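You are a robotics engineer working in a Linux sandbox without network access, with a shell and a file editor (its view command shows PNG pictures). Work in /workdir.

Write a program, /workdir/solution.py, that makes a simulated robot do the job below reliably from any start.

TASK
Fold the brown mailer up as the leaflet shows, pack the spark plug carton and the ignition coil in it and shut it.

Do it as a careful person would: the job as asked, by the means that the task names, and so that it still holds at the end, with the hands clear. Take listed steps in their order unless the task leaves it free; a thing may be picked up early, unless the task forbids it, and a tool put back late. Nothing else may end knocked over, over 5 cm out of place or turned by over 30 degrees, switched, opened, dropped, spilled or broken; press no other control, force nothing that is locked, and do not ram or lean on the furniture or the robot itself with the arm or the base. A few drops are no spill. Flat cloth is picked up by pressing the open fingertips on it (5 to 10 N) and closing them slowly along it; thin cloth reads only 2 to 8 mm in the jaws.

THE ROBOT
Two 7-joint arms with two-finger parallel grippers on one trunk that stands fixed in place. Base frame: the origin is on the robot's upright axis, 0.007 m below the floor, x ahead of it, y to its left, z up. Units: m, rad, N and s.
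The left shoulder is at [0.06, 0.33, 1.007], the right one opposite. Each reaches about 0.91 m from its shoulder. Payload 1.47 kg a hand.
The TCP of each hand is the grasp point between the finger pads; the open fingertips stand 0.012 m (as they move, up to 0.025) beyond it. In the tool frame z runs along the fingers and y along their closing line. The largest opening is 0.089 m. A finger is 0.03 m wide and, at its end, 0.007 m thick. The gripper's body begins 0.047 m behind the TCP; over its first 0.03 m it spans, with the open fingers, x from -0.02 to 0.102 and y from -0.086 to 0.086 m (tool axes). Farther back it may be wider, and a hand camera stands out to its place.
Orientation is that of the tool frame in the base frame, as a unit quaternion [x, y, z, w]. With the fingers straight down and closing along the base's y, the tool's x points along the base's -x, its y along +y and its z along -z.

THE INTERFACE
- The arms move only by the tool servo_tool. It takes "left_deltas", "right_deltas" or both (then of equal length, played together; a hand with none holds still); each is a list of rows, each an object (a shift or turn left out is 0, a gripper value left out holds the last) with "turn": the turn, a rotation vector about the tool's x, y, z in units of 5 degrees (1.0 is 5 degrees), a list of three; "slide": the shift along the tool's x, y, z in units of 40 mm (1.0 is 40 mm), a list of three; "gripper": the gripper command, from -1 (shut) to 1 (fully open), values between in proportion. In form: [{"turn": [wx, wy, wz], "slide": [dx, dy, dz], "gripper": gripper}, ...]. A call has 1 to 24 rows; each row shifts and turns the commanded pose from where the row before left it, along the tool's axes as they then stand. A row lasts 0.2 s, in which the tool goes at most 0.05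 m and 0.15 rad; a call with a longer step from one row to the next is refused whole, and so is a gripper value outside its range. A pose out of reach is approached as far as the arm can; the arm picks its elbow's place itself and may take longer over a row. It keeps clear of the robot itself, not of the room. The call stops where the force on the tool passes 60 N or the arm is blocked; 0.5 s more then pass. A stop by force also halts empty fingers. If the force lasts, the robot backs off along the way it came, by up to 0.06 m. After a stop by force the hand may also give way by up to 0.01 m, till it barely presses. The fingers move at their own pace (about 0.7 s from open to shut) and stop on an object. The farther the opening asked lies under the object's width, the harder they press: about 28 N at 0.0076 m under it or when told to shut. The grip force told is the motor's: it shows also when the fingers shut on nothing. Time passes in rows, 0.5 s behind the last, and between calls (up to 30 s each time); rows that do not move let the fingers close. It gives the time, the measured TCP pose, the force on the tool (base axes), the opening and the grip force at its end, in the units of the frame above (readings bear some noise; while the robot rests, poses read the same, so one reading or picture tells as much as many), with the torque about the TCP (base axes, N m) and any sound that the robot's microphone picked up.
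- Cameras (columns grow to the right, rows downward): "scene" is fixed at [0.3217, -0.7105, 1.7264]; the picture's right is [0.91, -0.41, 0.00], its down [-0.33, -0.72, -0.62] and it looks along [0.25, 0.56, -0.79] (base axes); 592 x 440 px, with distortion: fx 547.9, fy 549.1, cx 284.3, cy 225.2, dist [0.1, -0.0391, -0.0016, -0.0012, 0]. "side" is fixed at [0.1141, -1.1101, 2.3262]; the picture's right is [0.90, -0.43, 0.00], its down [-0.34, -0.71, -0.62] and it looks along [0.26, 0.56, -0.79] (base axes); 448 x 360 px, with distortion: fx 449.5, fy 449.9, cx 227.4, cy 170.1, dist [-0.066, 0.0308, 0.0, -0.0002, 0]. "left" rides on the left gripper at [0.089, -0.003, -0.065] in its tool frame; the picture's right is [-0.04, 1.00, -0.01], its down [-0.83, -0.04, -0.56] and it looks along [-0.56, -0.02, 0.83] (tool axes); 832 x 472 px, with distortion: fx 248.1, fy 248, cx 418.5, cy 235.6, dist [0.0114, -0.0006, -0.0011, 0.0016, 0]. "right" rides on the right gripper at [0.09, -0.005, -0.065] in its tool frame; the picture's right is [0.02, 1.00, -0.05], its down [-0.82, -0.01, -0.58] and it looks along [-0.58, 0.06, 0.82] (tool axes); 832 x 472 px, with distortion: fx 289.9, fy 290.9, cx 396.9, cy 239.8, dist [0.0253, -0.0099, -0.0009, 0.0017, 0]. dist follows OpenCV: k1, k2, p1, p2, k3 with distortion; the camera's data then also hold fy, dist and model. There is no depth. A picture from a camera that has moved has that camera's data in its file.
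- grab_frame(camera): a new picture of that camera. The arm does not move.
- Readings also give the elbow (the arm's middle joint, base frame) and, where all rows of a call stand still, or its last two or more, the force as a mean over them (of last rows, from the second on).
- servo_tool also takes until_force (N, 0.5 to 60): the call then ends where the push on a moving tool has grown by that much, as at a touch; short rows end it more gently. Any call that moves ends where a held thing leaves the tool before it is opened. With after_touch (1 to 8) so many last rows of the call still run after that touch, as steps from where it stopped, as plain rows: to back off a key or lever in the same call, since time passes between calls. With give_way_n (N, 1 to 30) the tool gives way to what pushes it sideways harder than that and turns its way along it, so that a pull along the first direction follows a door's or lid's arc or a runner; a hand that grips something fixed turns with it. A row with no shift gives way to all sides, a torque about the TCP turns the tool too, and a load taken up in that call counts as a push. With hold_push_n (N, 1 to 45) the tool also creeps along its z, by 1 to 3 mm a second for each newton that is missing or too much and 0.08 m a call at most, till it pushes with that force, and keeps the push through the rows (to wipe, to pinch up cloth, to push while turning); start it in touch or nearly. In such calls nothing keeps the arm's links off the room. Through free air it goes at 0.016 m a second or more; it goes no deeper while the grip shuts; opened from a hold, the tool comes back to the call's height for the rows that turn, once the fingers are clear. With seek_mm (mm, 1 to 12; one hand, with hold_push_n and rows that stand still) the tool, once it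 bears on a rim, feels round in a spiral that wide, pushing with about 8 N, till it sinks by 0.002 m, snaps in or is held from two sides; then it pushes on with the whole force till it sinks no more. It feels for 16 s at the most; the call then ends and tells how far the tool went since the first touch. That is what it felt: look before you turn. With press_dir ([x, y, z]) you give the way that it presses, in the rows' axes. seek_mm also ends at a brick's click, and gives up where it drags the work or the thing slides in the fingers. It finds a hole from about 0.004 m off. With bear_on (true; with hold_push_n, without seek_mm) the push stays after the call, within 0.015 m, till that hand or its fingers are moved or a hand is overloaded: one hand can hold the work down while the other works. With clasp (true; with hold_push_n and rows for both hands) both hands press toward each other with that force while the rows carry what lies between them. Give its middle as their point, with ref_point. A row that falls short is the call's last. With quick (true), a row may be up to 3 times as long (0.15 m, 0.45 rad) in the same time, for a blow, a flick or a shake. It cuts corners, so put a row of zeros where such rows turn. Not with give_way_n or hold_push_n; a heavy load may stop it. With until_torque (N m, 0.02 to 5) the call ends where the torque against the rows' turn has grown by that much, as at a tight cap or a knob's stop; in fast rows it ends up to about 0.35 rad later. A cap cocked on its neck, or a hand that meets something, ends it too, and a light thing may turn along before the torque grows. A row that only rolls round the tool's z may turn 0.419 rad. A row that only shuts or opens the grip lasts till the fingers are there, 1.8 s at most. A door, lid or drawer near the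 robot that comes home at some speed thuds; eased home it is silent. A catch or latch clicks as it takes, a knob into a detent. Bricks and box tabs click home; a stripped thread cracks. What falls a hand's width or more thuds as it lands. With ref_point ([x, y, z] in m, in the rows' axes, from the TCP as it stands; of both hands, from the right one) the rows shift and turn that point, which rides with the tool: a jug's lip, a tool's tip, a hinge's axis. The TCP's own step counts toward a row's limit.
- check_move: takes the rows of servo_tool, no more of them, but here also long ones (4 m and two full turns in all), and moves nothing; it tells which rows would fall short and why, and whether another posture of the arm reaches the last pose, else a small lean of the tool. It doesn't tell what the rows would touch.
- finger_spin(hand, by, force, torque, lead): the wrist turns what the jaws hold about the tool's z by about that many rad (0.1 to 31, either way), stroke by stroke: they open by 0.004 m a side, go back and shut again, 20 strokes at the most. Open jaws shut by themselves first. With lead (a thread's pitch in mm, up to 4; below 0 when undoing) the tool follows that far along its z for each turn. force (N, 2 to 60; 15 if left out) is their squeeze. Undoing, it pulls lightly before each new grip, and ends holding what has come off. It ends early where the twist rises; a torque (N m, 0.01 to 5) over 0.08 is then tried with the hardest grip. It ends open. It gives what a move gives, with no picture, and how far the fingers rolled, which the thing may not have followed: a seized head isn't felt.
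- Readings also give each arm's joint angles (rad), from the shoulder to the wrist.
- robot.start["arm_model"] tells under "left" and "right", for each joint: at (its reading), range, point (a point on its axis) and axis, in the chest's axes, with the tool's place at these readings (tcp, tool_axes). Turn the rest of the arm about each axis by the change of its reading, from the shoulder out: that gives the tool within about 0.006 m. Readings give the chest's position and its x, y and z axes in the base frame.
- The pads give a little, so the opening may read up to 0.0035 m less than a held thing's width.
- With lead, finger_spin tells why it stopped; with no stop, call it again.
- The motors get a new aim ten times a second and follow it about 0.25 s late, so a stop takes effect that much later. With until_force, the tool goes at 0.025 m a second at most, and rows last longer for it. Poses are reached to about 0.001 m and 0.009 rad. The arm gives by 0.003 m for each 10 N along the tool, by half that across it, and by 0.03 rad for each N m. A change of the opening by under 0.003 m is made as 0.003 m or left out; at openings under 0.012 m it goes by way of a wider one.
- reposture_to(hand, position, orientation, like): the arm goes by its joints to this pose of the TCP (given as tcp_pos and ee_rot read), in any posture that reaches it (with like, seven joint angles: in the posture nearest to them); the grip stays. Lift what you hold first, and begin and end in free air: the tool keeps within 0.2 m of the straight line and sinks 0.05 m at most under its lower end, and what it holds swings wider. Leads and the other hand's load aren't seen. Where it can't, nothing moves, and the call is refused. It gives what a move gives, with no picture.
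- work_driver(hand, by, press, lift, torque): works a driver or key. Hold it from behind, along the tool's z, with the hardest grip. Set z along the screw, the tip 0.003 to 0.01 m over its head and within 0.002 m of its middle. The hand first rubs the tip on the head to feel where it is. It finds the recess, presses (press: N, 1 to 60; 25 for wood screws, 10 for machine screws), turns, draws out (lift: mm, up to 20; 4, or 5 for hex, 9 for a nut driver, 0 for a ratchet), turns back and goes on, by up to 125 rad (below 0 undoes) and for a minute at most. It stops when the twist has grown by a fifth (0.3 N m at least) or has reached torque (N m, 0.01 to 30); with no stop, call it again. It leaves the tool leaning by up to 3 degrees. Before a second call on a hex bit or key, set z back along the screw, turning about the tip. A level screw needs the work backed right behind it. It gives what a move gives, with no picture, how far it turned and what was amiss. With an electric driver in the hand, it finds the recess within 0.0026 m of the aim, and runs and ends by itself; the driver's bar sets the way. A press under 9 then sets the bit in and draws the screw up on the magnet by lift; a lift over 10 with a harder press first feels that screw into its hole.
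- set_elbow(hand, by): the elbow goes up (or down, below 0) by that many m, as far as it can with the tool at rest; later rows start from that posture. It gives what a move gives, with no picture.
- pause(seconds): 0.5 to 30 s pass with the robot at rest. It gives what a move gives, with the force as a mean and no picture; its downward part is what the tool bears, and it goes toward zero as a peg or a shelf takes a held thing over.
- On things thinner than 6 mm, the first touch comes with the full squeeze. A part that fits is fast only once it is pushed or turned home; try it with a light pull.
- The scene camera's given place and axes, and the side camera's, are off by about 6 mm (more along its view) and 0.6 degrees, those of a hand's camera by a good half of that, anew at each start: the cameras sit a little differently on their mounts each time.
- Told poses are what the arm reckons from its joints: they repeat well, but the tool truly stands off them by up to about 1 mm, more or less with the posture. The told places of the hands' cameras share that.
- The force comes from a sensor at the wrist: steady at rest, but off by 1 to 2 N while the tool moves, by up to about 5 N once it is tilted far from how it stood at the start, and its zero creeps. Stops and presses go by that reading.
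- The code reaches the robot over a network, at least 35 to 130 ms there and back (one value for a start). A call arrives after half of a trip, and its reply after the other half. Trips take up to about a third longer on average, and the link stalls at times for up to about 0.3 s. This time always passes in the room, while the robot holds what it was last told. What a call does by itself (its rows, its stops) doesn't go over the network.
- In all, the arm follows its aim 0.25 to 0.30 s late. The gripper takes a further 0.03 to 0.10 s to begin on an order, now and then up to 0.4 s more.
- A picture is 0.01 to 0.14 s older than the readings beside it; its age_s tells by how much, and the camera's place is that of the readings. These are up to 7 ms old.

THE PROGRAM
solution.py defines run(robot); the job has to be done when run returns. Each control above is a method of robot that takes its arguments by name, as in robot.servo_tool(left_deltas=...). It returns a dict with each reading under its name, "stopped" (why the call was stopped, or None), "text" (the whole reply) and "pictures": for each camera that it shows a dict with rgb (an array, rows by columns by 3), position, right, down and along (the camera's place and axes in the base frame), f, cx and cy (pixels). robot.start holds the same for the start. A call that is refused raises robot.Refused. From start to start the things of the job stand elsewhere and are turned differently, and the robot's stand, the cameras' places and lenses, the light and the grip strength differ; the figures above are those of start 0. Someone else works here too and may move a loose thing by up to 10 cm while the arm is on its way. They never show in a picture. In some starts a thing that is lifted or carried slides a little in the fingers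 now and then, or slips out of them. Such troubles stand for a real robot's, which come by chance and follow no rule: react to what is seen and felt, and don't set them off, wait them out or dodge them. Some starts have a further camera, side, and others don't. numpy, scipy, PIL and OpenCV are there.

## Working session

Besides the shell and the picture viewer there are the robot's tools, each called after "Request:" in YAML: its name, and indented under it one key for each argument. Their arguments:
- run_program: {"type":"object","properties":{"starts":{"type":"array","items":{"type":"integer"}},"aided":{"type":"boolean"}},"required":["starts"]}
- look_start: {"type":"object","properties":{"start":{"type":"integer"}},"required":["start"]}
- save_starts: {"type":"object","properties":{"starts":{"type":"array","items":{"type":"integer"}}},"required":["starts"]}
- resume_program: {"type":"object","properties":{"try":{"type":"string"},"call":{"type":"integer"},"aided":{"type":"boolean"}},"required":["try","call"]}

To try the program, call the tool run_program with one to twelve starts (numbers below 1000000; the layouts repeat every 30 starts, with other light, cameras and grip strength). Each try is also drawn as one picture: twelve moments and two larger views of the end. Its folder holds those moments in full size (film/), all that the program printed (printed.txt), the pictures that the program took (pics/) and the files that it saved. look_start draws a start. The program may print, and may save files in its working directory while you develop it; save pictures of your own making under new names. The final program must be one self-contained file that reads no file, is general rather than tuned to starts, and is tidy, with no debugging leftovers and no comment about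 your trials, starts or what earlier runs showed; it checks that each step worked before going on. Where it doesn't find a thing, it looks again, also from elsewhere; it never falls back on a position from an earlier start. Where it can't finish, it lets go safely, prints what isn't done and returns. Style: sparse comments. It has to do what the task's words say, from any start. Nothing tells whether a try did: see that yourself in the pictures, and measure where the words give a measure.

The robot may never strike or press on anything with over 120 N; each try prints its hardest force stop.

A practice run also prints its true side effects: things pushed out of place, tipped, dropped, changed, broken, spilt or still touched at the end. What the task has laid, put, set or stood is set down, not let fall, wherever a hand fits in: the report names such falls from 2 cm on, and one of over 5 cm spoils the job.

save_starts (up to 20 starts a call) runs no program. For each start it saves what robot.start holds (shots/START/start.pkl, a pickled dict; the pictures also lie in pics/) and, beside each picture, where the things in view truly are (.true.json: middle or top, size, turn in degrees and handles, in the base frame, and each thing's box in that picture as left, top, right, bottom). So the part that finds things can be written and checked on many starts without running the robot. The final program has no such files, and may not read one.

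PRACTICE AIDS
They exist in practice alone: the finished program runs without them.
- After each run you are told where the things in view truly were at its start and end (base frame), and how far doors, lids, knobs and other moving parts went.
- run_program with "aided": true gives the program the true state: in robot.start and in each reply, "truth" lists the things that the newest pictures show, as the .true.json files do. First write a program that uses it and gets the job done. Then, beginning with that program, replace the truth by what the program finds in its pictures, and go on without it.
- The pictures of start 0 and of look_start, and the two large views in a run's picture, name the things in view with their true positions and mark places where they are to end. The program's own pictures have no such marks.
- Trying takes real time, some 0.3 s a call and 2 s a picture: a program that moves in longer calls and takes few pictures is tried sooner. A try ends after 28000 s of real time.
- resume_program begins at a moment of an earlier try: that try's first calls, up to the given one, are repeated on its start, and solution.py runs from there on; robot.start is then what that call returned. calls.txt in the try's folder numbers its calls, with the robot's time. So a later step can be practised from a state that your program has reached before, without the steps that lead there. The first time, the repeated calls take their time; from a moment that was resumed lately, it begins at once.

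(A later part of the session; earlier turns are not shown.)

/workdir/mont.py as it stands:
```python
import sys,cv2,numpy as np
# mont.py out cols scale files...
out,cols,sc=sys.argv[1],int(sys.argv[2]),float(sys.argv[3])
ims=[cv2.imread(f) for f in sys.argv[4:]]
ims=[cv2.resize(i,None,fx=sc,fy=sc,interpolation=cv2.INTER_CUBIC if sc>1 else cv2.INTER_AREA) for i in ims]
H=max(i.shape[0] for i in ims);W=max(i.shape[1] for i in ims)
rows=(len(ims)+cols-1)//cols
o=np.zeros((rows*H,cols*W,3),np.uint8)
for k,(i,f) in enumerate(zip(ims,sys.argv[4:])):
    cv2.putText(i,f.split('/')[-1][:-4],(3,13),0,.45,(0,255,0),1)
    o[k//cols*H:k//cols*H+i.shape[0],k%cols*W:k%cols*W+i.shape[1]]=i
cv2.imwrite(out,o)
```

```bash
cd /workdir && cat dev/m1_sight.py dev/m1b_push.py
```

```text
def mirrored(half):
    return half + [(-x, y) for x, y in half[::-1]]


def strip(x0, x1, y0, y1):
    return [(x0, -y0), (x1, -y1), (x1, y1), (x0, y0)]


def cut_pattern():
    """Each panel of the flat mailer: the panel it hangs on, its hinge's foot, and its outline."""
    panels = {'base': (None, None, strip(-89.5, 89.5, 56.2, 56.2)),
              'front': ('base', (0, -56.2), mirrored([(5, -101), (11, -110.6), (86.7, -110.6), (86.7, -56.2)])),
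              'back': ('base', (0, 56.2), mirrored([(86.7, 56.2), (86.7, 110.6)])),
              'lid': ('back', (0, 110.6), mirrored([(80, 110.6), (80, 220.3)])),
              'tuck': ('lid', (0, 220.3), mirrored([(75, 220.3), (75, 250), (72, 259), (65, 266), (55, 270)]))}
    ear = np.array([(86.7, 58.7), (138, 60.2), (138, 92.5), (112.7, 107), (86.7, 108.5)])
    wing = [(80, 112), (93, 117), (107, 130), (119, 147), (125, 159), (125, 199), (80, 215.5)]
    for s in NAME:
        for name, parent, hinge, outline in (
                ('front ear', 'front', 86.7, ear[::-1] * (1, -1)), ('back ear', 'back', 86.7, ear),
                ('outer', 'base', 89.5, strip(89.5, 144, 56.2, 56.2)), ('top', ('outer', s), 144, strip(144, 150, 54, 54)),
                ('inner', ('top', s), 150, strip(150, 202, 53.5, 51)), ('wing', 'lid', 80, wing)):
            panels[name, s] = parent, (s * hinge, 0), (np.array(outline) * (s, 1))[::s]
    return panels


def along_outline(outline, spacing):
    """Points on a counter-clockwise outline, with their outward normals."""
    outline = np.array(outline, float)
    points, normals = [], []
    for a, b in zip(outline, np.roll(outline, -1, 0)):
        count = round(np.linalg.norm(b - a) / spacing)
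        points += [a + (b - a) * (i + .5) / count for i in range(count)]
        normals += [spin(-90) @ unit(b - a)] * count
    return np.reshape(points, (-1, 2)), np.reshape(normals, (-1, 2))


PANELS = cut_pattern()
SIZES = {'carton': dict(length=88., width=26., height=26.), 'coil': dict(length=60., width=35., height=14.)}


class View:
    """A picture. Its warmth is 0 on the table, about 1 on brown card and 2 on yellow."""

    def __init__(self, picture, mount, tint, hands):
        self.picture, self.mount = picture, mount
        self.light = np.log(cv2.GaussianBlur(np.float32(picture['rgb']), (0, 0), .8) + 6)
        red, _, blue = np.moveaxis(self.light, -1, 0)
        hidden = np.any([Hand(pose).covers(self.project, red.shape) for pose in hands], 0)
        smooth = np.where(hidden, np.nan, cv2.blur(red - blue, (9, 9)))
        self.tint = np.median(smooth[smooth < np.nanpercentile(smooth, 3) + .1]) if tint is None else tint
        table = abs(smooth - self.tint) < .07
        warmth = (red - blue - self.tint) / .73
        self.dark = np.median(blue[table] if table.mean() > .01 else blue) - blue
        self.bare = np.where(hidden, np.nan, (cv2.blur(warmth, (3, 3)) < .2) & (self.dark < .9))
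        self.warmth = np.where(hidden, np.nan, warmth)

    def camera(self):
        told = np.array([self.picture[k] for k in ('right', 'down', 'along')])
        return np.array(self.picture['position']) * 1000 + self.mount[:3] @ told, turn(self.mount[3:]) @ told

    def project(self, points):
        place, R = self.camera()
        x, y, z = np.moveaxis((points - place) @ R.T, -1, 0)
        z = np.where(z > .42 * np.hypot(x, y), z, np.nan)
        x, y = x / z, y / z
        c = self.picture
        r = np.minimum(x * x + y * y, 1.3 * (c['cx'] ** 2 + c['cy'] ** 2) / c['f'] ** 2)
        k1, k2, p1, p2, k3 = c['dist']
        return np.stack([c['cx'] + c['f'] * (x * k + 2 * p1 * x * y + p2 * (r + 2 * x * x)),
                         c['cy'] + c['fy'] * (y * k + 2 * p2 * x * y + p1 * (r + 2 * y * y))], -1)


def sample(image, pixels, outside=np.nan):
    pixels = np.nan_to_num(pixels, nan=-9)
    return ndimage.map_coordinates(image, [pixels[..., 1], pixels[..., 0]], order=1, cval=outside)


class Shape(dict):
    """Flat slabs whose places follow from the named values; it is fitted by its outline against the table."""

    def set_outlines(self, outlines, spacing):
        self.outlines = [np.array(o, float) for o in outlines]
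        rims = [along_outline(o, spacing) for o in outlines]
        self.slab = np.concatenate([[i] * len(p) for i, (p, _) in enumerate(rims)]).astype(int)
        self.rim, self.outward = (np.pad(np.vstack(a), ((0, 0), (0, 1))) for a in zip(*rims))

    def place(self):
        return np.array([self['x'], self['y'], self['yaw']])

    def frame(self):
        return Frame([self['x'], self['y'], self['z']], self['yaw'])

    def placed(self, slab, points):
        A, shift = self.slabs()
        return np.einsum('nij,nj->ni', A[slab], points) + shift[slab]

    def covers(self, project, size):
        mask = np.zeros(size, np.uint8)
        for outline, A, shift in zip(self.outlines, *self.slabs()):
            pixels = project(np.vstack([outline @ A[:, :2].T + shift + z * A[:, 2] for z in (-.5, .5)]))
            pixels = pixels[np.isfinite(pixels[:, 0])]
            if len(pixels):
                cv2.fillConvexPoly(mask, cv2.convexHull(np.int32(pixels.round())), 1)
        return mask

    def outline_in(self, view):
        A = self.slabs()[0][self.slab]
        sight = view.camera()[0] - self.placed(self.slab, self.rim)
        outward = np.einsum('nij,nj->ni', A, self.outward)
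        face = -.5 * np.sign((sight * outward).sum(1) * (sight * A[:, :, 2]).sum(1))
        rim = self.rim + np.outer(face, [0, 0, 1])
        points = self.placed(self.slab, rim)
        pixels = view.project(points)
        normal = (view.project(points + 1e-4 * np.cross(outward, A[:, :, 2])) - pixels) @ spin(90)
        normal *= (np.sign((normal * (view.project(points + 1e-3 * outward) - pixels)).sum(1))
                   / np.linalg.norm(normal, axis=1))[:, None]
        return rim, pixels, normal

    def silhouette(self, view):
        rim, pixels, normal = self.outline_in(view)
        keep = sample(np.float32(self.covers(view.project, view.bare.shape)), pixels + 5 * normal) < .1
        return self.slab[keep], rim[keep], pixels[keep], normal[keep]

    def edges(self, view, reach):
        slab, rim, pixels, normal = self.silhouette(view)
        image, way = self.shows(view), np.arange(-reach, reach + 1.)
        level = sample(image, pixels[:, None] + way[:, None] * normal[:, None]) - .5
        far = np.where((level[:, :-1] > 0) & (level[:, 1:] <= 0), abs(way[1:] - .5), np.inf)
        i, k = np.arange(len(far)), far.argmin(1)
        found = pixels + normal * (way[k] + level[i, k] / (level[i, k] - level[i, k + 1] + 1e-9))[:, None]
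        good = np.isfinite(far[i, k]) & (sample(image, found - 3 * normal) > .7) & (sample(view.bare, found + 4 * normal) > .5)
        wrong = ~good & (sample(view.bare, pixels - 3 * normal) > .5)
        return slab[good], rim[good], found[good], normal[good], wrong.sum()

    def agreement(self, views):
        """How many outline points the pictures confirm, and how many they contradict."""
        edges = [self.edges(view, 3) for view in views]
        return sum(len(e[0]) for e in edges), sum(e[4] for e in edges)

    def fit(self, views, spreads, mounts=(), reaches=(14, 8, 4, 3)):
        free = [(self, key, spread) for key, spread in spreads.items()]
        free += [(mount, i, 3 if i < 3 else .4) for mount in mounts for i in range(6)]
        gone = np.zeros(len(free))
        for reach in reaches:
            edges = [self.edges(view, reach) for view in views]

            def misses():
                return np.concatenate([((view.project(self.placed(*e[:2])) - e[2]) * e[3]).sum(1) for view, e in zip(views, edges)])

            miss, slopes, step = misses(), [], np.zeros(len(free))
            for owner, key, spread in free:
                owner[key] += 1e-3 * spread
                slopes.append(np.nan_to_num(misses() - miss) * 1e3)
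                owner[key] -= 1e-3 * spread
            slopes = np.array(slopes)
            for _ in range(5):
                weighted = slopes * .2 / (1 + ((miss + step @ slopes) * 3 / reach) ** 2)
                step = -np.linalg.solve(weighted @ slopes.T + np.eye(len(free)), weighted @ miss + gone)
            for (owner, key, spread), change in zip(free, step):
                owner[key] += change * spread
            gone += step

    def search(self, views, reach, turns, cell=4):
        """Tries every shift within reach at each of these turns, and takes the best."""
        n, start, best = int(reach / cell), dict(self), (-np.inf,)
        wide = n + 320 // cell
        grid = np.stack(np.meshgrid(*[np.arange(-wide, wide + 1) * cell] * 2, [0], indexing='ij'), -1)[:, :, 0]
        layers = {}
        for yaw in start['yaw'] + np.array(turns):
            self['yaw'], score = yaw, np.zeros((2 * n + 1,) * 2)
            for view in views:
                slab, rim, _, normal = self.silhouette(view)
                points = self.placed(slab, rim) - self.frame().origin
                for side in (-1, 1):
                    for x, y, z in np.int32(((points + side * 7 * normal @ view.camera()[1][:2]) / cell).round()):
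                        if (view, z) not in layers:
                            pixels = view.project(grid + self.frame().origin + [0, 0, z * cell])
                            layers[view, z] = sample((self.shows(view) > .7) - np.nan_to_num(view.bare), pixels, 0)
                        score -= side * layers[view, z][wide + x - n:wide + x + n + 1, wide + y - n:wide + y + n + 1]
            best = max(best, (score.max(), yaw, *np.unravel_index(score.argmax(), score.shape)))
        self.update(yaw=best[1], x=start['x'] + (best[2] - n) * cell, y=start['y'] + (best[3] - n) * cell)


class Hand(Shape):
    """The fingers, their linkage and the gripper's body."""

    def __init__(self, pose):
        self.pose, half = pose, pose[6] / 2
        finger = [(half - 1, 1), (half + 8, 1), (half + 15, -10), (half + 16, -45), (half - 1, -45)]
        link = [(half, -40), (half + 16, -36), (half + 36, -56), (half / 2 + 50, -75), (half / 2 + 48, -100), (12, -100)]
        body = mirrored([(55, -88), (60, -100), (60, -120), (60, -320)])
        self.outlines = [np.array(o) * (s, 1.) for o in (finger, link) for s in NAME] + [np.array(body)]

    def slabs(self):
        R = axes(self.pose)
        return [R[:, [1, 2, 0]] * [1, 1, width] for width in (33, 33, 33, 33, 84)], self.pose[:3] + np.outer([0, 0, 0, 0, -14], R[:, 0])


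class Mailer(Shape):
    def __init__(self, **values):
        super().__init__(dict.fromkeys(PANELS, 0.), tipped=False, **values)
        self.set_outlines([outline for _, _, outline in PANELS.values()], 5)
        self.joins = np.array([[cv2.pointPolygonTest(np.float32(outline), point[:2], False) > 0 for outline in self.outlines]
                               for point in self.rim + .5 * self.outward])
        self.known = None

    def shows(self, view):
        return view.warmth

    def slabs(self):
        if self.known != self:
            R = turn([0, 0, self['yaw']]) @ turn([-self['back'] * self['tipped'], 0, 0])
            places = {None: (R, self.frame().point([0, 56.2, 1.2]) - 56.2 * R[:, 1])}
            for name, (parent, hinge, _) in PANELS.items():
                R, shift = places[parent]
                if hinge:
                    foot = np.r_[hinge, 0]
                    fold = turn(self[name] * unit([foot[1], -foot[0], 0]))
                    R, shift = R @ fold, shift + R @ (foot - fold @ foot)
                places[name] = R, shift
            self.known = dict(self)
            self.places = np.array([places[n][0] * [1, 1, 2.4] for n in PANELS]), np.array([places[n][1] for n in PANELS])
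        return self.places

    def hides(self, eye, points):
        hidden = np.zeros(len(points), bool)
        for outline, A, shift in zip(self.outlines, *self.slabs()):
            start, ends = np.linalg.solve(A, eye - shift), np.linalg.solve(A, (points - shift).T).T
            crossing = (start + (ends - start) * start[2] / (start[2] - ends[:, 2:]))[:, :2]
            hidden |= (ends[:, 2] * np.sign(start[2]) < -.5) & ((crossing > outline.min(0)) & (crossing < outline.max(0))).all(1)
        return hidden

    def sharpness(self, view):
        """For each point on a cut or folded edge, up to 1 where the picture shows an edge there and -1 where it doesn't."""
        rim, pixels, normal = self.outline_in(view)
        across = pixels[:, None] + np.arange(-2.5, 3)[:, None] * normal[:, None]
        light = np.mean([[sample(colour, across + along * (normal @ spin(90))[:, None]) for colour in np.moveaxis(view.light, -1, 0)]
                         for along in (-3, 0, 3)], 0)
        step = (abs(light[..., 3:] - light[..., :-3]) * [.7, 1, .7]).max((0, 2))
        card = abs(sample(view.warmth, pixels - 4 * normal) - 1)
        score = (step - .1) / (step + .1) - np.clip(4 * card - 2, 0, 1)
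        faces = self.slabs()[0][:, :, 2] / 2.4
        flush = (self.joins & (faces[self.slab] @ faces.T > cos(25))).any(1)
        return np.nan_to_num(score) * ~(flush | self.hides(view.camera()[0], self.placed(self.slab, rim)))

    def measure(self, views, panel):
        angles, scores, expected = np.arange(-26. * ('ear' in panel[0]), 116, 2), [], self[panel]
        for self[panel] in angles:
            scores.append(sum(self.sharpness(view).sum() for view in views) - .03 * abs(self[panel] - expected))
        self[panel] = angles[np.argmax(ndimage.gaussian_filter1d(scores, 1))]
        return angles, np.array(scores)  #DBG


class Item(Shape):
    def __init__(self, **values):
        super().__init__(values)
        self.set_outlines([strip(-.5, .5, .5, .5)], 1 / 14)

    def shows(self, view):
        return 2.2 * view.warmth + .6 * np.clip(view.dark - .25, 0, 1)

    def slabs(self):
        size = [self['length'], self['width'], self['height']]
        return (turn([0, 0, self['yaw']]) * size)[None], self.frame().point([[0, 0, size[2] / 2]])


class Table:
    """A map of the table top. Its frame stands on the middle of the front edge, with y pointing inward."""
    CELL = 3
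    GRID = np.stack(np.meshgrid(np.arange(0, 1400, CELL), np.arange(-1000, 1200, CELL)), -1)

    def __init__(self, views, mailer):
        bare = self.plans(views, mailer['z'], lambda view: view.bare)
        top = ndimage.binary_opening(np.nansum(bare, 0) > .5 * np.isfinite(bare).sum(0), iterations=4)
        parts, _ = ndimage.label(top | self.under(mailer, 15))
        top &= parts == sample(parts, self.cells(mailer.frame().origin[None]))
        middle, size, yaw = cv2.minAreaRect(np.float32(self.GRID[top]))
        quarters = round((yaw + 90) / 90)
        self.length, self.depth = np.roll(size, quarters)
        self.frame = Frame([*middle, mailer['z']], yaw - 90 * quarters)
        self.frame.origin = self.frame.point([0, -self.depth / 2, 0])

    def cells(self, points):
        return (points[..., :2] - self.GRID[0, 0]) / self.CELL

    def plans(self, views, z, image):
        points = np.dstack([self.GRID, np.full(self.GRID.shape[:2], z)])
        return np.array([sample(image(view), view.project(points)) for view in views])

    def under(self, shape, margin):
        return self.distance_from(shape.covers(self.cells, self.GRID.shape[:2])) <= margin

    def distance_from(self, mask):
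        return cv2.distanceTransform(np.uint8(mask == 0), cv2.DIST_L2, 5) * self.CELL

    def across(self, points, axis=0):
        return (points[..., :2] - self.frame.origin[:2]) @ spin(self.frame.yaw)[:, axis]

    def inside(self, points):
        """How far points lie from the table's nearer end, and behind its front edge."""
        return self.length / 2 - abs(self.across(points)), self.across(points, 1)

    def find_items(self, views, mailer):
        bare = self.plans(views, mailer['z'] + 6, lambda view: view.bare * (view.dark < .75))
        yellow = np.nansum(self.plans(views, mailer['z'] + 12, lambda view: np.sign(view.warmth - 1.3)), 0) > 0
        ends, front = self.inside(self.GRID)
        taken = (np.fmax.reduce(bare) < .5) & (ends > 0) & (front > 0) & (front < self.depth) & ~self.under(mailer, 4)
        parts, count = ndimage.label(ndimage.binary_opening(taken, iterations=2))
        items, fixed = {}, np.zeros_like(taken)
        for part in sorted((parts == i for i in range(1, count + 1)), key=np.sum):
            (x, y), size, yaw = cv2.minAreaRect(np.float32(self.GRID[part]))
            if max(size) > 135:
                fixed |= part & (ends > 60)
            elif max(size) > 35 and min(size) > 15 and min(self.inside(np.array([x, y]))) > 20:
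                name = 'carton' if yellow[part].mean() > .3 else 'coil'
                item = Item(x=x, y=y, z=mailer['z'], yaw=yaw + 90 * (size[1] > size[0]), **SIZES[name])
                item.fit(views, dict(x=20, y=20, yaw=20, length=8, width=4, height=2), reaches=(8, 5, 3))
                item.score = np.dot(item.agreement(views), (1, -1))
                if item.score > (items[name].score if name in items else 15):
                    items[name] = item
        self.room = self.distance_from(fixed)
        return items


def turned(v, deg):
    return np.stack([v[..., 0] * cos(deg) - v[..., 1] * sin(deg), v[..., 0] * sin(deg) + v[..., 1] * cos(deg)], -1)


def carried(places, point):
    return places[..., :2] + turned(np.asarray(point, float), places[..., 2])


class Push:
    """Two fingertips push a straight edge of the flat mailer, which slides along an arc that friction sets."""
    BALANCE, SPREAD = np.array([0, 57.]), 125
    EDGES = [(203.5, 0, 180, 53), (172, 52.5, -93, 32), (172, -52.5, 93, 32), (0, -110.6, 90, 80), (48, -110.6, 90, 44),
             (0, 270, -90, 80), (125, 179, 180, 20), (104, 206.7, -110, 20)]
    CORNERS = [(203, 52), (203, -52), (138, -92), (90, -110), (125, 199), (65, 266)]

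    def __init__(self, s, edge, offset, slant):
        self.point, self.heading, self.gap = np.array([s * edge[0], edge[1]]), 90 + s * (edge[2] - 90), edge[3]
        arm = self.point + spin(self.heading) @ [0, offset * self.gap] - self.BALANCE
        force = spin(self.heading + slant)[:, 0]
        rate = (arm[0] * force[1] - arm[1] * force[0] + 1e-3) / self.SPREAD ** 2
        pole = self.BALANCE + spin(90) @ force / rate
        turns = np.degrees(np.arange(0, 170, 12) / np.linalg.norm(self.point - pole)) * np.sign(rate)
        self.way = np.c_[pole - turned(pole, turns), turns]
        self.tip = self.point - 16 * spin(self.heading)[:, 0]

    def places(self, starts):
        return np.dstack([carried(starts[:, None], self.way[:, :2]), starts[:, None, 2] + self.way[:, 2]])

    def possible(self, places, table):
        """The hand that can push as far as each place, or 0."""
        tip, middle = carried(places, self.tip), carried(places, self.BALANCE)
        ends, front = table.inside(middle)
        room = np.minimum(sample(table.room, table.cells(middle), 0), ends)
        fine = (front > np.minimum(70, front[:, :1] - 1)) & (room > np.minimum(250, room[:, :1] - 1)) & (table.inside(tip)[0] > 150)
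        nearest = np.min([carried(places, (s * x, y))[..., 0] for s in NAME for x, y in self.CORNERS], 0)
        fine &= nearest > np.minimum(STAND + 10, nearest[:, :1] - 1)
        for side in (-1, 1):
            finger = carried(places, self.tip + spin(self.heading) @ [0, side * (self.gap / 2 + 3)])
            front = table.inside(finger)[1]
            fine &= (front < -22) | (np.minimum.accumulate(front, 1) > 26) | (np.gradient(front, axis=1) < -3)
            fine &= finger[..., 0] > STAND + 25
        hand = np.zeros(fine.shape, int)
        for s in NAME:
            near = (abs(np.linalg.norm(tip - SHOULDER[s], axis=-1) - 480) < 210) & (s * table.across(tip) > -70)
            hand[np.minimum.accumulate(fine & near, 1)] = s
        hand[:, 0] = 0
        return hand


PUSHES = [Push(s, edge, offset, slant) for edge in Push.EDGES for s in (NAME if edge[0] else [RIGHT])
          for offset in (-.4, 0, .4) for slant in (-12, 0, 12)]


def misplacement(places, goal):
    """Under 1 is near enough; close to the robot's stand there is less play."""
    lifted = carried(goal, (48, -110.6))
    shift = (carried(places, (48, -110.6)) - lifted) @ spin(goal[2]) / [20, np.clip(lifted[0] - STAND - 33, 5, 15)]
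    return np.sqrt((shift ** 2).sum(-1) + (wrap(places[..., 2] - goal[2]) / 7) ** 2)


def plan_pushes(start, goal, table, flat):
    """A beam search for the fewest pushes; each is its hand, the push and the places that the mailer passes."""
    pushes = [push for push in PUSHES if flat or push.point[1] < 100]
    starts, plans, best = start[None], [[]], (np.inf, [])
    for depth in range(9):
        places = np.array([push.places(starts) for push in pushes])
        hands = np.array([push.possible(p, table) for push, p in zip(pushes, places)])
        ends, index = places[hands != 0], np.argwhere(hands)
        if not len(ends):
            break
        miss = misplacement(ends, goal)
        order = np.argsort(miss)
        order = order[np.sort(np.unique(ends[order] // [16, 16, 7] @ [1, 1e3, 1e6], return_index=True)[1])[:300]]
        starts, plans = ends[order], [plans[n] + [(hands[k, n, i], pushes[k], places[k, n, :i + 1].copy())] for k, n, i in index[order]]
        if miss.min() + .25 * depth < best[0]:
            best = miss.min() + .25 * depth, plans[0]
        if miss.min() < .6:
            break
    return best[1]
```

```bash
cd /workdir && cat dev/m2_bench.py; cat lg.py
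```

```text
class Bench:
    """Finds the things on the table and moves them about."""

    def __init__(self, robot):
        self.hands = Hands(robot)
        self.mounts, self.tints = {s: np.zeros(6) for s in NAME}, dict.fromkeys(NAME)
        self.mailer, self.loose = Mailer(), set()
        self.items, self.packed, self.table = {}, {}, None

    def at(self, s, *args, **options):
        return self.box.pose(s, *args, **options)

    def upright(self):
        return self.mailer['back'] > 45

    def views(self):
        hands = [self.hands.measured(s) for s in NAME]
        views = [View(self.hands.robot.grab_frame(camera=NAME[s])['pictures'][NAME[s]], self.mounts[s], self.tints[s], hands) for s in NAME]
        self.tints = {s: view.tint for s, view in zip(NAME, views)}
        record(self, 'views', None)  #DBG
        return views

    def tour(self, shift=0):
        views = []
        for az, x, y in ((240, 540, 150), (190, 570, 190), (90, 530, 150), (0, 560, 150)):
            for s in NAME:
                self.hands.swing(s, np.r_[x, shift - s * y, 990 + 50 * self.upright(), s * (az - 90), 0, 0, 0])
            views += self.views()
        return views

    def survey(self, attempt):
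        mailer = self.mailer
        views = self.tour(30 * attempt)
        mailer.update(x=550., y=0., z=742., yaw=0.)
        mailer.search(views[4:], 420, range(-270, 90, 5), 6)
        mailer.fit(views, dict(x=30, y=30, yaw=10, z=30), self.mounts.values(), (24, 14, 8, 4, 3))
        if not self.is_seen(views, .02):
            raise Trouble('no flat mailer is to be seen')
        self.table = Table(views, mailer)
        self.items = self.table.find_items(views, mailer)
        self.box = mailer.frame()
        self.mind_wall()
        mailer['z'] = np.mean([self.feel_table(s) for s in NAME])
        mailer.fit(views, dict(x=30, y=30, yaw=10), self.mounts.values())
        self.table = Table(views, mailer)
        self.items = self.table.find_items(views, mailer)

    def mind_wall(self):
        self.hands.room = lambda points: self.table.length / 2 + self.table.across(points)
        self.hands.free_height = self.mailer['z'] + 125

    def free_spot(self, s, near, taken, clear):
        table = self.table
        ends, front = table.inside(table.GRID)
        reach = np.linalg.norm(table.GRID - SHOULDER[s], axis=-1)
        short = np.max([clear - table.distance_from(taken), 110 - ends, 70 - front, 140 - table.room, reach - 660, 300 - reach], 0)
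        cost = 50 * np.maximum(short, 0) + np.linalg.norm(table.GRID - table.frame.point([s * near[0], near[1], 0])[:2], axis=-1)
        return table.GRID.reshape(-1, 2)[cost.argmin()]

    def feel_table(self, s):
        hands = self.hands
        taken = np.any([self.table.under(thing, 0) for thing in (self.mailer, *self.items.values())], 0)
        spot = self.free_spot(s, (230, 90), taken, 40)
        at = lambda z: np.r_[spot, self.mailer['z'] + z, 0, 0, 0, 0]
        hands.swing(s, at(150))
        hands.go(s, at(70))
        view = self.views()[s == LEFT]
        if sample(view.bare, view.project(at(0)[:3] + [[-15, 0, 0], [15, 0, 0]])).min() < .5:
            raise Trouble('something lies where the table was to be felt')
        hands.go(s, at(14))
        missed = hands.go(s, at(-14), speed=10, until_force=3)
        z = hands.measured(s)[2] + .3 * hands.read(s, 'wrist_force')[2]
        log('table', z, 'seen', self.mailer['z'])  #DBG
        hands.go(s, at(180))
        if missed:
            raise Trouble('the table top was not felt')
        return z

    def is_seen(self, views, share):
        good, wrong = self.mailer.agreement(views)
        return good >= 30 and wrong <= 8 + share * good

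    def look(self, *panels):
        """Brings the mailer's place and these panels' angles up to date, and tells how far it has moved."""
        mailer, views = self.mailer, self.views()
        before, self.seen, fits = dict(mailer), views, []
        for searching in (False, True):
            for tipped in (False, True)[:1 + (8 < before['back'] < 45 or 'back' in panels)]:
                mailer.update(before, tipped=tipped, back=min(before['back'], 25) if tipped else before['back'])
                if searching:
                    mailer.search(views, 140, range(-48, 49, 4))
                mailer.fit(views, dict.fromkeys(self.loose & {'back'}, 6) | dict(x=10, y=10, yaw=5), reaches=(14, 8, 5))
                for panel in panels:
                    mailer.measure(views, panel)
                mailer.fit(views, dict.fromkeys(self.loose, 3) | dict(x=5, y=5, yaw=3), reaches=(4, 3))
                fits.append((np.dot(mailer.agreement(views), (1, -2)), len(fits), dict(mailer)))
            mailer.update(max(fits)[2])
            if self.is_seen(views, .05 + .1 * searching):
                mailer['yaw'] = wrap(mailer['yaw'] + 90) - 90
                self.box = mailer.frame()
                return np.hypot(mailer['x'] - before['x'], mailer['y'] - before['y']) + 2 * abs(wrap(mailer['yaw'] - before['yaw']))
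        mailer.update(before)
        raise Trouble('the mailer is not seen where it should be')

    def inspect(self, *panels):
        self.park()
        self.hands.move({s: [self.at(s, (145, -25, 255), 0, (28, 0))] for s in NAME})
        self.look(*panels)

    def confirm(self, within=12):
        if self.look() > within:
            raise Trouble('the mailer has moved')

    def parked(self, s, az=0):
        return self.at(s, (240, -10, 150), az, (10, 0))

    def park(self, worker=None, az=180):
        for s in NAME:
            self.hands.swing(s, self.parked(s, az * (s == worker)))

    def stand_back(self):
        depth = np.clip(550 - self.table.frame.origin[0], 40, 200)
        for s in NAME:
            self.hands.swing(s, self.table.frame.pose(s, (290, depth, 200), 0, (18, 0)))

    def work_place(self, overhang):
        """The front wall is lifted where it overhangs the table's edge; the rest is done farther in."""
        frame, half = self.table.frame, self.table.length / 2
        across = np.clip(self.table.across(np.array([500, 0])), 530 - half, half - 465)
        edge = frame.point([across, 0, 0])[0]
        depth = max(np.clip(520 - edge, 45, 80), STAND + 149 - edge) if overhang else np.clip(550 - edge, 76, 260)
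        return np.r_[frame.point([across, depth, 0])[:2], frame.yaw]

    def find_items(self):
        for shift in (0, 60, -60):
            self.stand_back()
            self.items = self.table.find_items(self.tour(shift), self.mailer)
            if set(self.items) | set(self.packed) == set(SIZES):
                break
        self.stand_back()

    def strain(self, s, pose):
        """How much a pose lacks in reach, or in room toward the table's ends."""
        parts = pose[:3] + [[0, 0, -271], [89, 0, -90], [0, 86, -80], [0, -86, -80]] @ axes(pose).T
        reach = np.linalg.norm(parts[0, :2] - SHOULDER[s])
        inward = pose[4:6] @ unit(SHOULDER[s] - pose[:2])
        twist = abs(pose[3] - bearing(pose[:2] - SHOULDER[s]))
        lacks = [reach - 690, 290 - reach, 3 * (inward - 12), 3 * (twist - 145), -70 - s * self.table.across(pose)]
        return np.maximum(np.r_[lacks, [105, 45, 15, 15] - self.table.inside(parts)[0]], 0).sum()

    def grip_pose(self, s, centre, az, lean, gap):
        outward = bearing(centre - SHOULDER[s])
        z = self.mailer['z'] + 6.5 + 15 * abs(sin(lean[0])) + gap / 2 * abs(sin(lean[1]))
        return np.r_[centre, z, outward + wrap(az - outward), spin(az) @ lean, gap]

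    def crowding(self, pose):
        """How many points of the mailer are in the way of a hand that comes to this pose."""
        x, y, z = ((self.mailer.placed(self.mailer.slab, self.mailer.rim) - pose[:3]) @ axes(pose)).T
        fingers = (abs(x) < 24) & (abs(y) < np.interp(-z, (30, 56), (58, 80))) & (z < 0)
        return np.sum(fingers | (abs(x - 28) < 100) & (abs(y) < 75) & (z < -62))

    def choose_grip(self, item):
        """The hand, the turn against the item, the lean, and the pose that they give."""
        options = [(s, by, (along, across)) for s in NAME for by in (0, 180) for along in range(-30, 31, 10) for across in (-12, 0, 12)]
        options = [(s, by, lean, self.grip_pose(s, item.place()[:2], item['yaw'] + by, lean, 50)) for s, by, lean in options]
        return min(options, key=lambda o: self.strain(o[0], o[3]) + 20 * self.crowding(o[3]) ** .5
                   + .1 * abs(o[2][0] - 10) + abs(o[2][1]) + 4 * (o[2] != (10, 0)))

    def find(self, name):
        if name not in self.items:
            self.find_items()
        if name not in self.items:
            raise Trouble(f'the {name} is not to be seen')
        return self.items[name]

    def step_aside(self, s, distance):
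        pose = self.hands.pose[s]
        x, y, z = self.box.local(pose[:3])
        if self.upright() and s * x < distance:
            self.hands.go(s, np.r_[self.box.point([s * distance, y, z]), pose[3:]], speed=150)

    def pick(self, name):
        hands, item = self.hands, self.find(name)
        del self.items[name]
        s, turned_by, lean, _ = self.choose_grip(item)
        at = lambda z, gap: self.grip_pose(s, item.place()[:2], item['yaw'] + turned_by, lean, gap) + [0, 0, z, 0, 0, 0, 0]
        x = s * self.box.local(item.frame().origin)[0]
        hands.swing(s, at(150, OPEN) + np.r_[spin(self.box.yaw)[:, 0] * s * max(265 - x, 0) * self.upright(), 0, 0, 0, 0, 0])
        hands.go(s, at(140, OPEN))
        views = self.views()
        hands.go(s, at(55, OPEN))
        views += self.views()
        item.fit(views, dict(x=10, y=10, yaw=10, length=5, width=4, height=2))
        good, wrong = item.agreement(views)
        log('item', name, np.array(list(item.values())), good, wrong, s, lean)  #DBG
        if good < 25 or wrong > .4 * good:
            raise Trouble(f'the {name} has moved')
        width = item['width'] + 14 * (name == 'coil')
        wide = min(width + 26, OPEN)
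        hands.go(s, at(32, wide))
        if not hands.go(s, at(0, wide), until_force=6):
            raise Trouble(f'the fingers came down on the {name}')
        for gap in np.arange(width + 3, 12, -3.1):
            hands.go(s, np.r_[hands.pose[s][:6], gap], settle=1)
            if hands.read(s, 'grip_force') > 6:
                break
        else:
            raise Trouble(f'the {name} is not between the fingers')
        log('grip', gap, hands.measured(s)[6], hands.read(s, 'grip_force'))  #DBG
        hands.carrying = True
        hands.go(s, hands.raised(s, 36), speed=80)
        self.step_aside(s, 265)
        return s, item, lean

    def set_down(self, s, pose):
        hands = self.hands
        for _ in range(3):
            hands.go(s, pose - [0, 0, 2, 0, 0, 0, 0], speed=20, until_force=4)
            if hands.pose[s][2] < pose[2] + 4 or hands.read(s, 'wrist_force')[2] > 3:
                break
        hands.carrying = False
        hands.go(s, hands.pose[s] + [0, 0, 0, 0, 0, 0, 13], settle=2)
        hands.go(s, hands.raised(s, 75), speed=100)

    def move_aside(self, name, taken):
        s, item, lean = self.pick(name)
        self.put_aside(s, name, item, lean, taken)

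    def put_aside(self, s, name, item, lean, taken):
        hands = self.hands
        taken = np.any([taken] + [self.table.under(other, 20) for other in self.items.values()], 0)
        spot = self.free_spot(s, (340, 150), taken, 75)
        at = lambda az, lean: self.grip_pose(s, spot, az, lean, hands.pose[s][6])
        az = min(range(0, 360, 15), key=lambda az: self.strain(s, at(az, lean)) + self.strain(s, at(az, (10, 0)))
                 + .02 * abs(at(az, lean)[3] - hands.pose[s][3]))
        pose = np.r_[spot, hands.pose[s][2], at(az, lean)[3:]]
        hands.go(s, pose, pose - [0, 0, 24, 0, 0, 0, 0], speed=120)
        self.set_down(s, hands.raised(s, -12))
        hands.go(s, hands.raised(s, 100))
        item.update(x=spot[0] * 1., y=spot[1] * 1., yaw=az * 1.)
        self.items[name] = item
        self.stand_back()

    def swept(self, plan):
        """The part of the table that the pushes and the folding need."""
        table, ghost = self.table, Mailer(z=0)
        taken = np.zeros(table.GRID.shape[:2], np.uint8)
        areas = [(place, strip(-x, x, y, y)) for x, y in ((275, 45), (205, 60), (170, 125))
                 for place in np.linspace(self.work_place(True), self.work_place(False), 6)[-1 if x > 205 else 0:]]
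        for _, push, places in plan:
            for place in places:
                ghost.update(x=place[0], y=place[1], yaw=place[2])
                taken |= ghost.covers(table.cells, taken.shape)
                areas.append((place, push.tip + turned(np.array(strip(-25, 25, *[push.gap / 2 + 15] * 2)), push.heading)))
        for place, corners in areas:
            cv2.fillConvexPoly(taken, np.int32(table.cells(carried(place, corners))), 1)
        return taken > 0

    def push(self, s, push, count):
        hands, mailer = self.hands, self.mailer

        def way():
            places = push.places(mailer.place()[None])[0, :count]
            tips = carried(places, push.tip)
            az = places[:, 2] + push.heading
            az -= 180 * round((az.mean() - bearing(tips.mean(0) - SHOULDER[s])) / 180)
            poses = [np.r_[tip, mailer['z'] - 1.3, a, 0, 0, push.gap] for tip, a in zip(tips, az)]
            return [poses[0] - np.r_[7 * spin(places[0, 2] + push.heading)[:, 0], 0, 0, 0, 0, 0]] + poses

        above = lambda z: way()[0] + [0, 0, z, 0, 0, 0, 0]
        hands.swing(s, above(135))
        hands.go(s, above(50))
        if self.look() < 8:
            hands.go(s, above(9))
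            hands.go(s, *way(), until_force=14)
            mailer.update(zip(('x', 'y', 'yaw'), push.places(mailer.place()[None])[0, count - 1]))
        hands.go(s, hands.raised(s, 100))

    def place_blank(self):
        goal = self.work_place(True)
        for done in range(20):
            self.stand_back()
            self.look()
            gone = [name for name, item in self.items.items() if np.dot(item.agreement(self.seen), (1, -1)) < -5]
            if gone or done == 0 and len(self.items) < len(SIZES):
                self.find_items()
                self.look()
            there = misplacement(self.mailer.place(), goal) < 1
            plan = [] if there else plan_pushes(self.mailer.place(), goal, self.table, self.mailer['back'] < 3)
            log('plan', [(s, p.point.tolist(), np.round(w[-1]).tolist()) for s, p, w in plan[:1]], len(plan))  #DBG
            taken = self.swept(plan)
            in_way = [name for name, item in self.items.items() if (self.table.under(item, 14) & taken).any()]
            if in_way:
                self.move_aside(in_way[0], taken | self.table.under(self.mailer, 0))
            elif there:
                return
            elif plan:
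                self.push(*plan[0][:2], len(plan[0][2]))
            else:
                break
        raise Trouble('the flat mailer could not be brought to the table\'s edge')
"""lg.py [n|dirs]: compact logs; hides good looks (V=1 shows more)"""
import sys,glob,re,os
a=sys.argv[1:] or ['1']; V=os.environ.get('V')
ds=sorted(glob.glob('/workdir/runs/%03d_*'%int(a[0]))) if a[0].isdigit() else ['/workdir/runs/'+d for d in a]
os.system('date +%T')
for d in ds:
    print('\n==',d[14:],end=' ')
    for l in open(d+'/log.txt'):
        l=l.strip(); m=re.match(r'look (\d+) (\d+)/(\d+) \d+ off \[(.*?)\] (\S+)',l)
        if m:
            o=[abs(float(x)) for x in m[4].split(',')+[m[5]]]
            if max(o[0],o[1]-4*(o[2]>10),o[3])<3 and int(m[3])<15 and int(m[2])>40: continue
            l=l[:l.index(']')+6]
        if not V and (l.startswith(('plan','holds','table','item','grip','front over','b92','b120','back over','side up','dragged','wing over','lid 72')) ): continue
        if 'click' in l: print('ck%d'%l.count('click'),end=' ')
        elif l.startswith('measure'): print(l[8:],end=' ')
        elif l.startswith('STAGE'): w=l.split(); print(f'S{w[1]}'+(f' c{w[-3]}' if V else ''),end=' ')
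        else: print('|',re.sub(r"[\[\]',()]",'',l)[:200],end=' | ')
```

```bash
cd /workdir && ls runs/051_start74 runs/051_start74/film && V=1 python3 lg.py 051_start74 | tail -c 1500; echo; tail -32 runs/051_start74/trace.txt | cut -c1-150; cat pics.py t_look.py
```

```text
runs/051_start74:
calls.txt
film
film.png
log.txt
looks.pkl
pics
printed.txt
solution.py
trace.txt

runs/051_start74/film:
00_0s.png
01_37s.png
02_85s.png
03_122s.png
04_178s.png
05_284s.png
06_368s.png
07_558s.png
08_628s.png
09_705s.png
10_873s.png
11_945s.png
 2 | | plan np.int641 172.0 52.5 466.0 12.0 -92.0 1 | | plan  0 | bw 23/23 S2 c189 | front over 204 off -0.1 4.8 0.4 2.0  fw=146 lfe=-25 rfe=-25 | fw 88/87 S3 c211 | b92 226 off -1.5 -1.5 0.4 -1.9  bw=81 l=12 | | b120 239 off 0.0 -0.2 10.4 -0.2 5 l=8 | | back over 243 off -5.3 10.7 0.4 2.8  bw=158 fw=84 l=-6 lbe=-58 rbe=-58 | | look 18 385/20 252 off 0.5 0.0 0.4 0.0  | bw 95 S4 c252 | look 0 299/24 255 off 0.5 0.4 0.4 0.1  | | look 1 215/16 258 off 1.3 0.5 0.4 0.4  | | look 1 458/15 296 off 0.5 -0.8 0.4 0.2 | rbe 78/79 rfe 76/82 S5 c296 lbe 80/79 lfe 82/80 S6 c325 | side up 339 off 1.0 -0.2 0.4 -0.3  bw=82 lbe=90 lfe=90 liw=7 low=90 lwt=8 | | dragged 346 off -2.0 3.8 0.4 0.7  bw=86 liw=100 lwt=74 | | dragged 354 off 0.0 2.8 0.4 1.7  lwt=82 | ck2 low 92/90 S7 c364 | side up 378 off -3.3 1.0 0.4 0.3  rbe=90 rfe=90 riw=6 row=90 rwt=8 | | dragged 385 off 6.8 4.7 0.4 0.3  riw=60 rwt=100 | ck2 | dragged 393 off 0.7 3.9 0.4 -1.7  bw=89 liw=92 lwt=87 riw=97 rwt=84 | row 90/90 S8 c400 | item carton 528.7 445.7 736.4 0.7 98.8 30.5 26.3 72 1 -1 10 0 | | grip 24.2 27.8 12.4 | | holds carton 374 | | holds carton 425 | S9 c431 | item coil 626.6 -347.3 736.4 0.4 65.9 41.8 13.3 83 13 1 10 0 | | grip 43.3 45.9 16.6 | | holds coil 216 | | holds coil 102 | S10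 c464 tf 39/40 S11 c479 | wing over 492 off -2.4 2.1 0.4 0.9  l=-4 rlw=154 | rlw 87/91 S12 c502 | wing over 515 off 2.7 2.3 0.4 -1.2  l=-4 llw=150 | llw 89/88 S13 c525 | lid 72 540 off 1.2 0.9 0.4 0.1  l=72 tf=-66 | l 90/55 | DONE 944.7 | 
511 862.1 l tip -127.1 80.5 91.6 | err -0.5 0.5 -0.8 0 -0 0 | F 0.4 -0.8 0.8 | w 0.0 | q -0.1 0.6 0.2 1.7 0.9 1.0 -2.1 | el 0.34  
512 866.0 l tip -55.5 42.1 89.4 | err -1.5 -0.5 -0.4 -0 -0 -0 | F -1.6 -1.6 0.1 | w 0.0 | q -0.1 0.6 0.3 1.8 1.2 1.0 -2.3 | el 0.34  
516 876.0 l tip -150.6 10.2 92.8 | err 0.0 0.2 0.4 0 -0 0 | F 0.2 -0.1 1.3 | w 0.0 | q -0.1 0.4 0.2 2.0 0.9 1.0 -2.2 | el 0.34  
517 877.7 r tip 44.7 -54.5 36.6 | err 0.1 -0.3 -0.4 0 0 0 | F 0.1 0.5 -0.7 | w 30.0 | q 0.4 0.4 0.2 2.1 0.1 0.6 2.0 | el -0.26  
518 879.6 r tip 170.0 -70.2 129.2 | err 0.0 -0.2 -0.8 -0 -0 -0 | F 0.5 1.0 -0.8 | w 30.0 | q 0.2 0.0 0.1 2.3 0.2 0.8 1.8 | el -0.31  
519 881.3 l tip -240.3 -10.3 149.8 | err -0.3 -0.3 -0.2 0 0 0 | F 0.9 -0.8 1.0 | w 0.0 | q 0.0 0.1 0.0 2.1 0.2 0.9 -1.6 | el 0.32  
520 883.2 r tip 239.7 -11.1 149.4 | err -0.3 -1.1 -0.6 -0 -0 0 | F 0.2 0.7 -0.4 | w 30.0 | q 0.1 0.1 -0.0 2.1 0.2 0.9 1.6 | el -0.32  R
521 885.6 r tip 240.1 -10.0 150.4 | err 0.1 0.0 0.4 -0 -0 0 | F 0.6 1.0 -0.5 | w 0.0 | q 0.1 0.1 -0.0 2.1 0.2 0.9 1.6 | el -0.32  
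522 890.0 l tip -239.9 -10.4 149.4 | err 0.1 -0.4 -0.6 0 -0 0 | F 0.4 -0.5 1.3 | w 0.0 | q 0.1 0.1 -0.0 2.1 0.2 0.9 1.5 | el 0.32  R
523 891.7 r tip 145.0 -25.0 255.9 | err -0.0 0.0 0.9 -0 0 0 | F 0.6 1.2 0.0 | w 0.0 | q 0.1 0.0 0.0 2.0 0.5 1.1 1.5 | el -0.32  
523 891.7 l tip -144.4 -25.0 255.9 | err 0.6 -0.0 0.9 -0 -0 -0 | F 0.4 -0.3 0.7 | w 0.0 | q 0.1 0.0 0.0 2.0 0.5 1.2 1.5 | el 0.32  
526 893.8 r tip 240.3 -9.6 150.1 | err 0.3 0.4 0.1 -0 0 -0 | F 0.4 0.8 -1.1 | w 0.0 | q 0.1 0.1 -0.0 2.1 0.2 0.9 1.6 | el -0.32  R
527 898.1 l tip -239.9 -9.8 149.9 | err 0.1 0.2 -0.1 -0 0 -0 | F 0.9 -0.3 0.9 | w 0.0 | q 0.0 0.1 0.1 2.0 0.2 1.0 -1.6 | el 0.33  R
528 902.6 l tip -48.7 -66.6 87.7 | err -0.7 0.3 -0.7 0 0 0 | F 0.2 -1.0 0.9 | w 48.5 | q 0.4 0.2 0.2 2.1 -0.2 0.7 -2.5 | el 0.28  
531 904.1 l tip -48.4 -67.8 64.1 | err -0.4 -0.9 -0.3 0 0 0 | F 0.5 -0.6 1.0 | w 48.5 | q 0.4 0.3 0.2 2.2 -0.2 0.6 -2.4 | el 0.27  
532 905.9 l tip -48.9 -66.6 53.8 | err -0.9 0.3 9.4 0 0 0 | F 0.9 -1.0 1.8 | w 48.5 | q 0.4 0.3 0.2 2.2 -0.2 0.6 -2.4 | el 0.27 STOP 
533 908.1 l tip -48.9 -65.0 52.5 | err -0.0 1.7 -1.3 -0 -2 0 | F -2.4 -2.9 31.6 | w 52.5 | q 0.4 0.3 0.2 2.2 -0.2 0.6 -2.4 | el 0.27  
536 910.6 r tip 47.9 64.0 202.7 | err 0.4 0.9 2.6 -0 -0 -0 | F 1.9 -0.2 1.8 | w 44.4 | q 0.3 0.5 0.1 1.5 0.2 1.1 1.9 | el -0.27  
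537 916.0 r tip 48.0 -9.3 111.1 | err 0.1 2.9 7.7 -0 -0 0 | F 0.7 4.2 12.5 | w 42.9 | q 0.3 0.3 0.1 2.0 0.4 0.7 1.7 | el -0.28  
538 918.3 r tip 48.1 -27.4 75.1 | err 0.2 -0.6 -0.6 -0 -0 0 | F 1.4 1.1 2.9 | w 46.6 | q 0.4 0.3 0.2 2.3 0.5 0.3 1.7 | el -0.28  
541 919.8 r tip 47.9 -33.3 70.2 | err -0.0 2.4 3.2 -0 -1 0 | F 0.4 3.2 6.4 | w 60.7 | q 0.4 0.3 0.2 2.3 0.5 0.2 1.6 | el -0.27  
542 921.7 l tip -83.9 -88.8 82.4 | err 86.1 -18.8 -47.6 -70 -4 -8 | F 0.4 -1.0 1.7 | w 48.5 | q 0.3 0.2 0.2 2.3 -0.1 0.7 -2.5 | el 0.29 STOP 
543 925.1 l tip -170.0 -70.3 128.9 | err -0.0 -0.3 -1.1 -0 0 0 | F 0.4 -0.5 1.4 | w 39.6 | q 0.2 0.0 0.1 2.3 0.2 0.8 -1.8 | el 0.32  
544 929.4 r tip 47.2 -34.6 52.8 | err -0.7 2.5 8.4 0 -2 -0 | F 1.9 -2.4 13.0 | w 61.4 | q 0.3 0.3 0.2 2.3 0.6 0.2 1.6 | el -0.27  
545 930.7 r tip 48.3 -38.1 135.5 | err 0.4 -0.9 -53.9 0 -1 0 | F 0.2 1.5 -0.5 | w 59.6 | q 0.4 0.1 0.1 2.3 0.4 0.4 1.8 | el -0.29 STOP 
546 931.8 r tip 48.2 -37.4 189.5 | err 0.3 -0.3 0.1 -0 0 0 | F 0.3 1.5 0.0 | w 59.6 | q 0.4 0.0 0.1 2.2 0.3 0.6 1.9 | el -0.30  
547 933.9 r tip 239.5 -9.8 149.6 | err -0.5 0.2 -0.4 0 0 0 | F 0.2 0.5 -0.4 | w 59.6 | q 0.2 0.1 -0.1 2.1 0.2 0.9 1.6 | el -0.32  R
548 936.7 r tip 239.3 -10.0 149.8 | err -0.7 -0.0 -0.2 0 0 0 | F 0.5 0.9 -0.4 | w 0.0 | q 0.2 0.1 -0.1 2.1 0.2 0.9 1.6 | el -0.32  
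549 941.3 l tip -240.7 -10.6 150.4 | err -0.7 -0.6 0.4 -0 0 0 | F 0.9 -0.3 1.0 | w 39.6 | q 0.2 0.1 -0.1 2.0 0.2 1.0 1.5 | el 0.32  R
550 943.2 l tip -240.7 -10.7 150.0 | err -0.7 -0.7 -0.0 -0 0 0 | F 0.7 -0.6 0.7 | w 0.0 | q 0.2 0.1 -0.1 2.0 0.2 1.0 1.5 | el 0.32  
551 944.7 r tip 144.8 -25.4 255.2 | err -0.2 -0.4 0.2 0 -0 0 | F 0.3 1.2 0.0 | w 0.0 | q 0.2 -0.0 -0.0 2.0 0.5 1.1 1.5 | el -0.32  
551 944.7 l tip -145.1 -25.0 254.9 | err -0.1 -0.0 -0.1 0 -0 -0 | F 0.6 -0.1 0.7 | w 0.0 | q 0.2 0.0 -0.0 2.0 0.5 1.2 1.5 | el 0.32  
"""pics.py scale cols run:call ...: montage of the pictures taken at these calls"""
from lib import *
fs=[]
for a in sys.argv[3:]:
    d,k=a.split(':'); c0=records(d)[0]['call']
    calls=[int(l.split()[0]) for l in open(f'runs/{d}/calls.txt') if 'grab_frame' in l and int(l.split()[0])>c0]
    fs+=[files(d)[calls.index(int(c))] for c in k.split(',')]
os.system('python3 mont.py /tmp/m.png %s %s '%(sys.argv[2],sys.argv[1])+' '.join(fs))
"""t_look.py run[:call] ... draws a look (default last) with the state after it"""
from lib import *
ims=[]
for a in sys.argv[1:]:
    d,_,k=a.partition(':'); R=[r for r in records(d) if r['kind']=='look']
    r=[r for r in R if r['call']>=int(k)][0] if k else R[-1]
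    st=r['after']; V=views_at(d,r); m=mailer_of(st); T=r['truth'].get('brown mailer')
    print(d,r['call'],r['by'],[tuple(map(int,m.agreement([v]))) for v in V],mailer_of(r['before']).place(),m.place(),T and (T['centre'],T['yaw'],'brown mailer' in r['fresh']))
    ims+=[draw([m],v,float(os.environ.get('SC',.55))) for v in V]
sheet('/tmp/m.png',ims,2)
```

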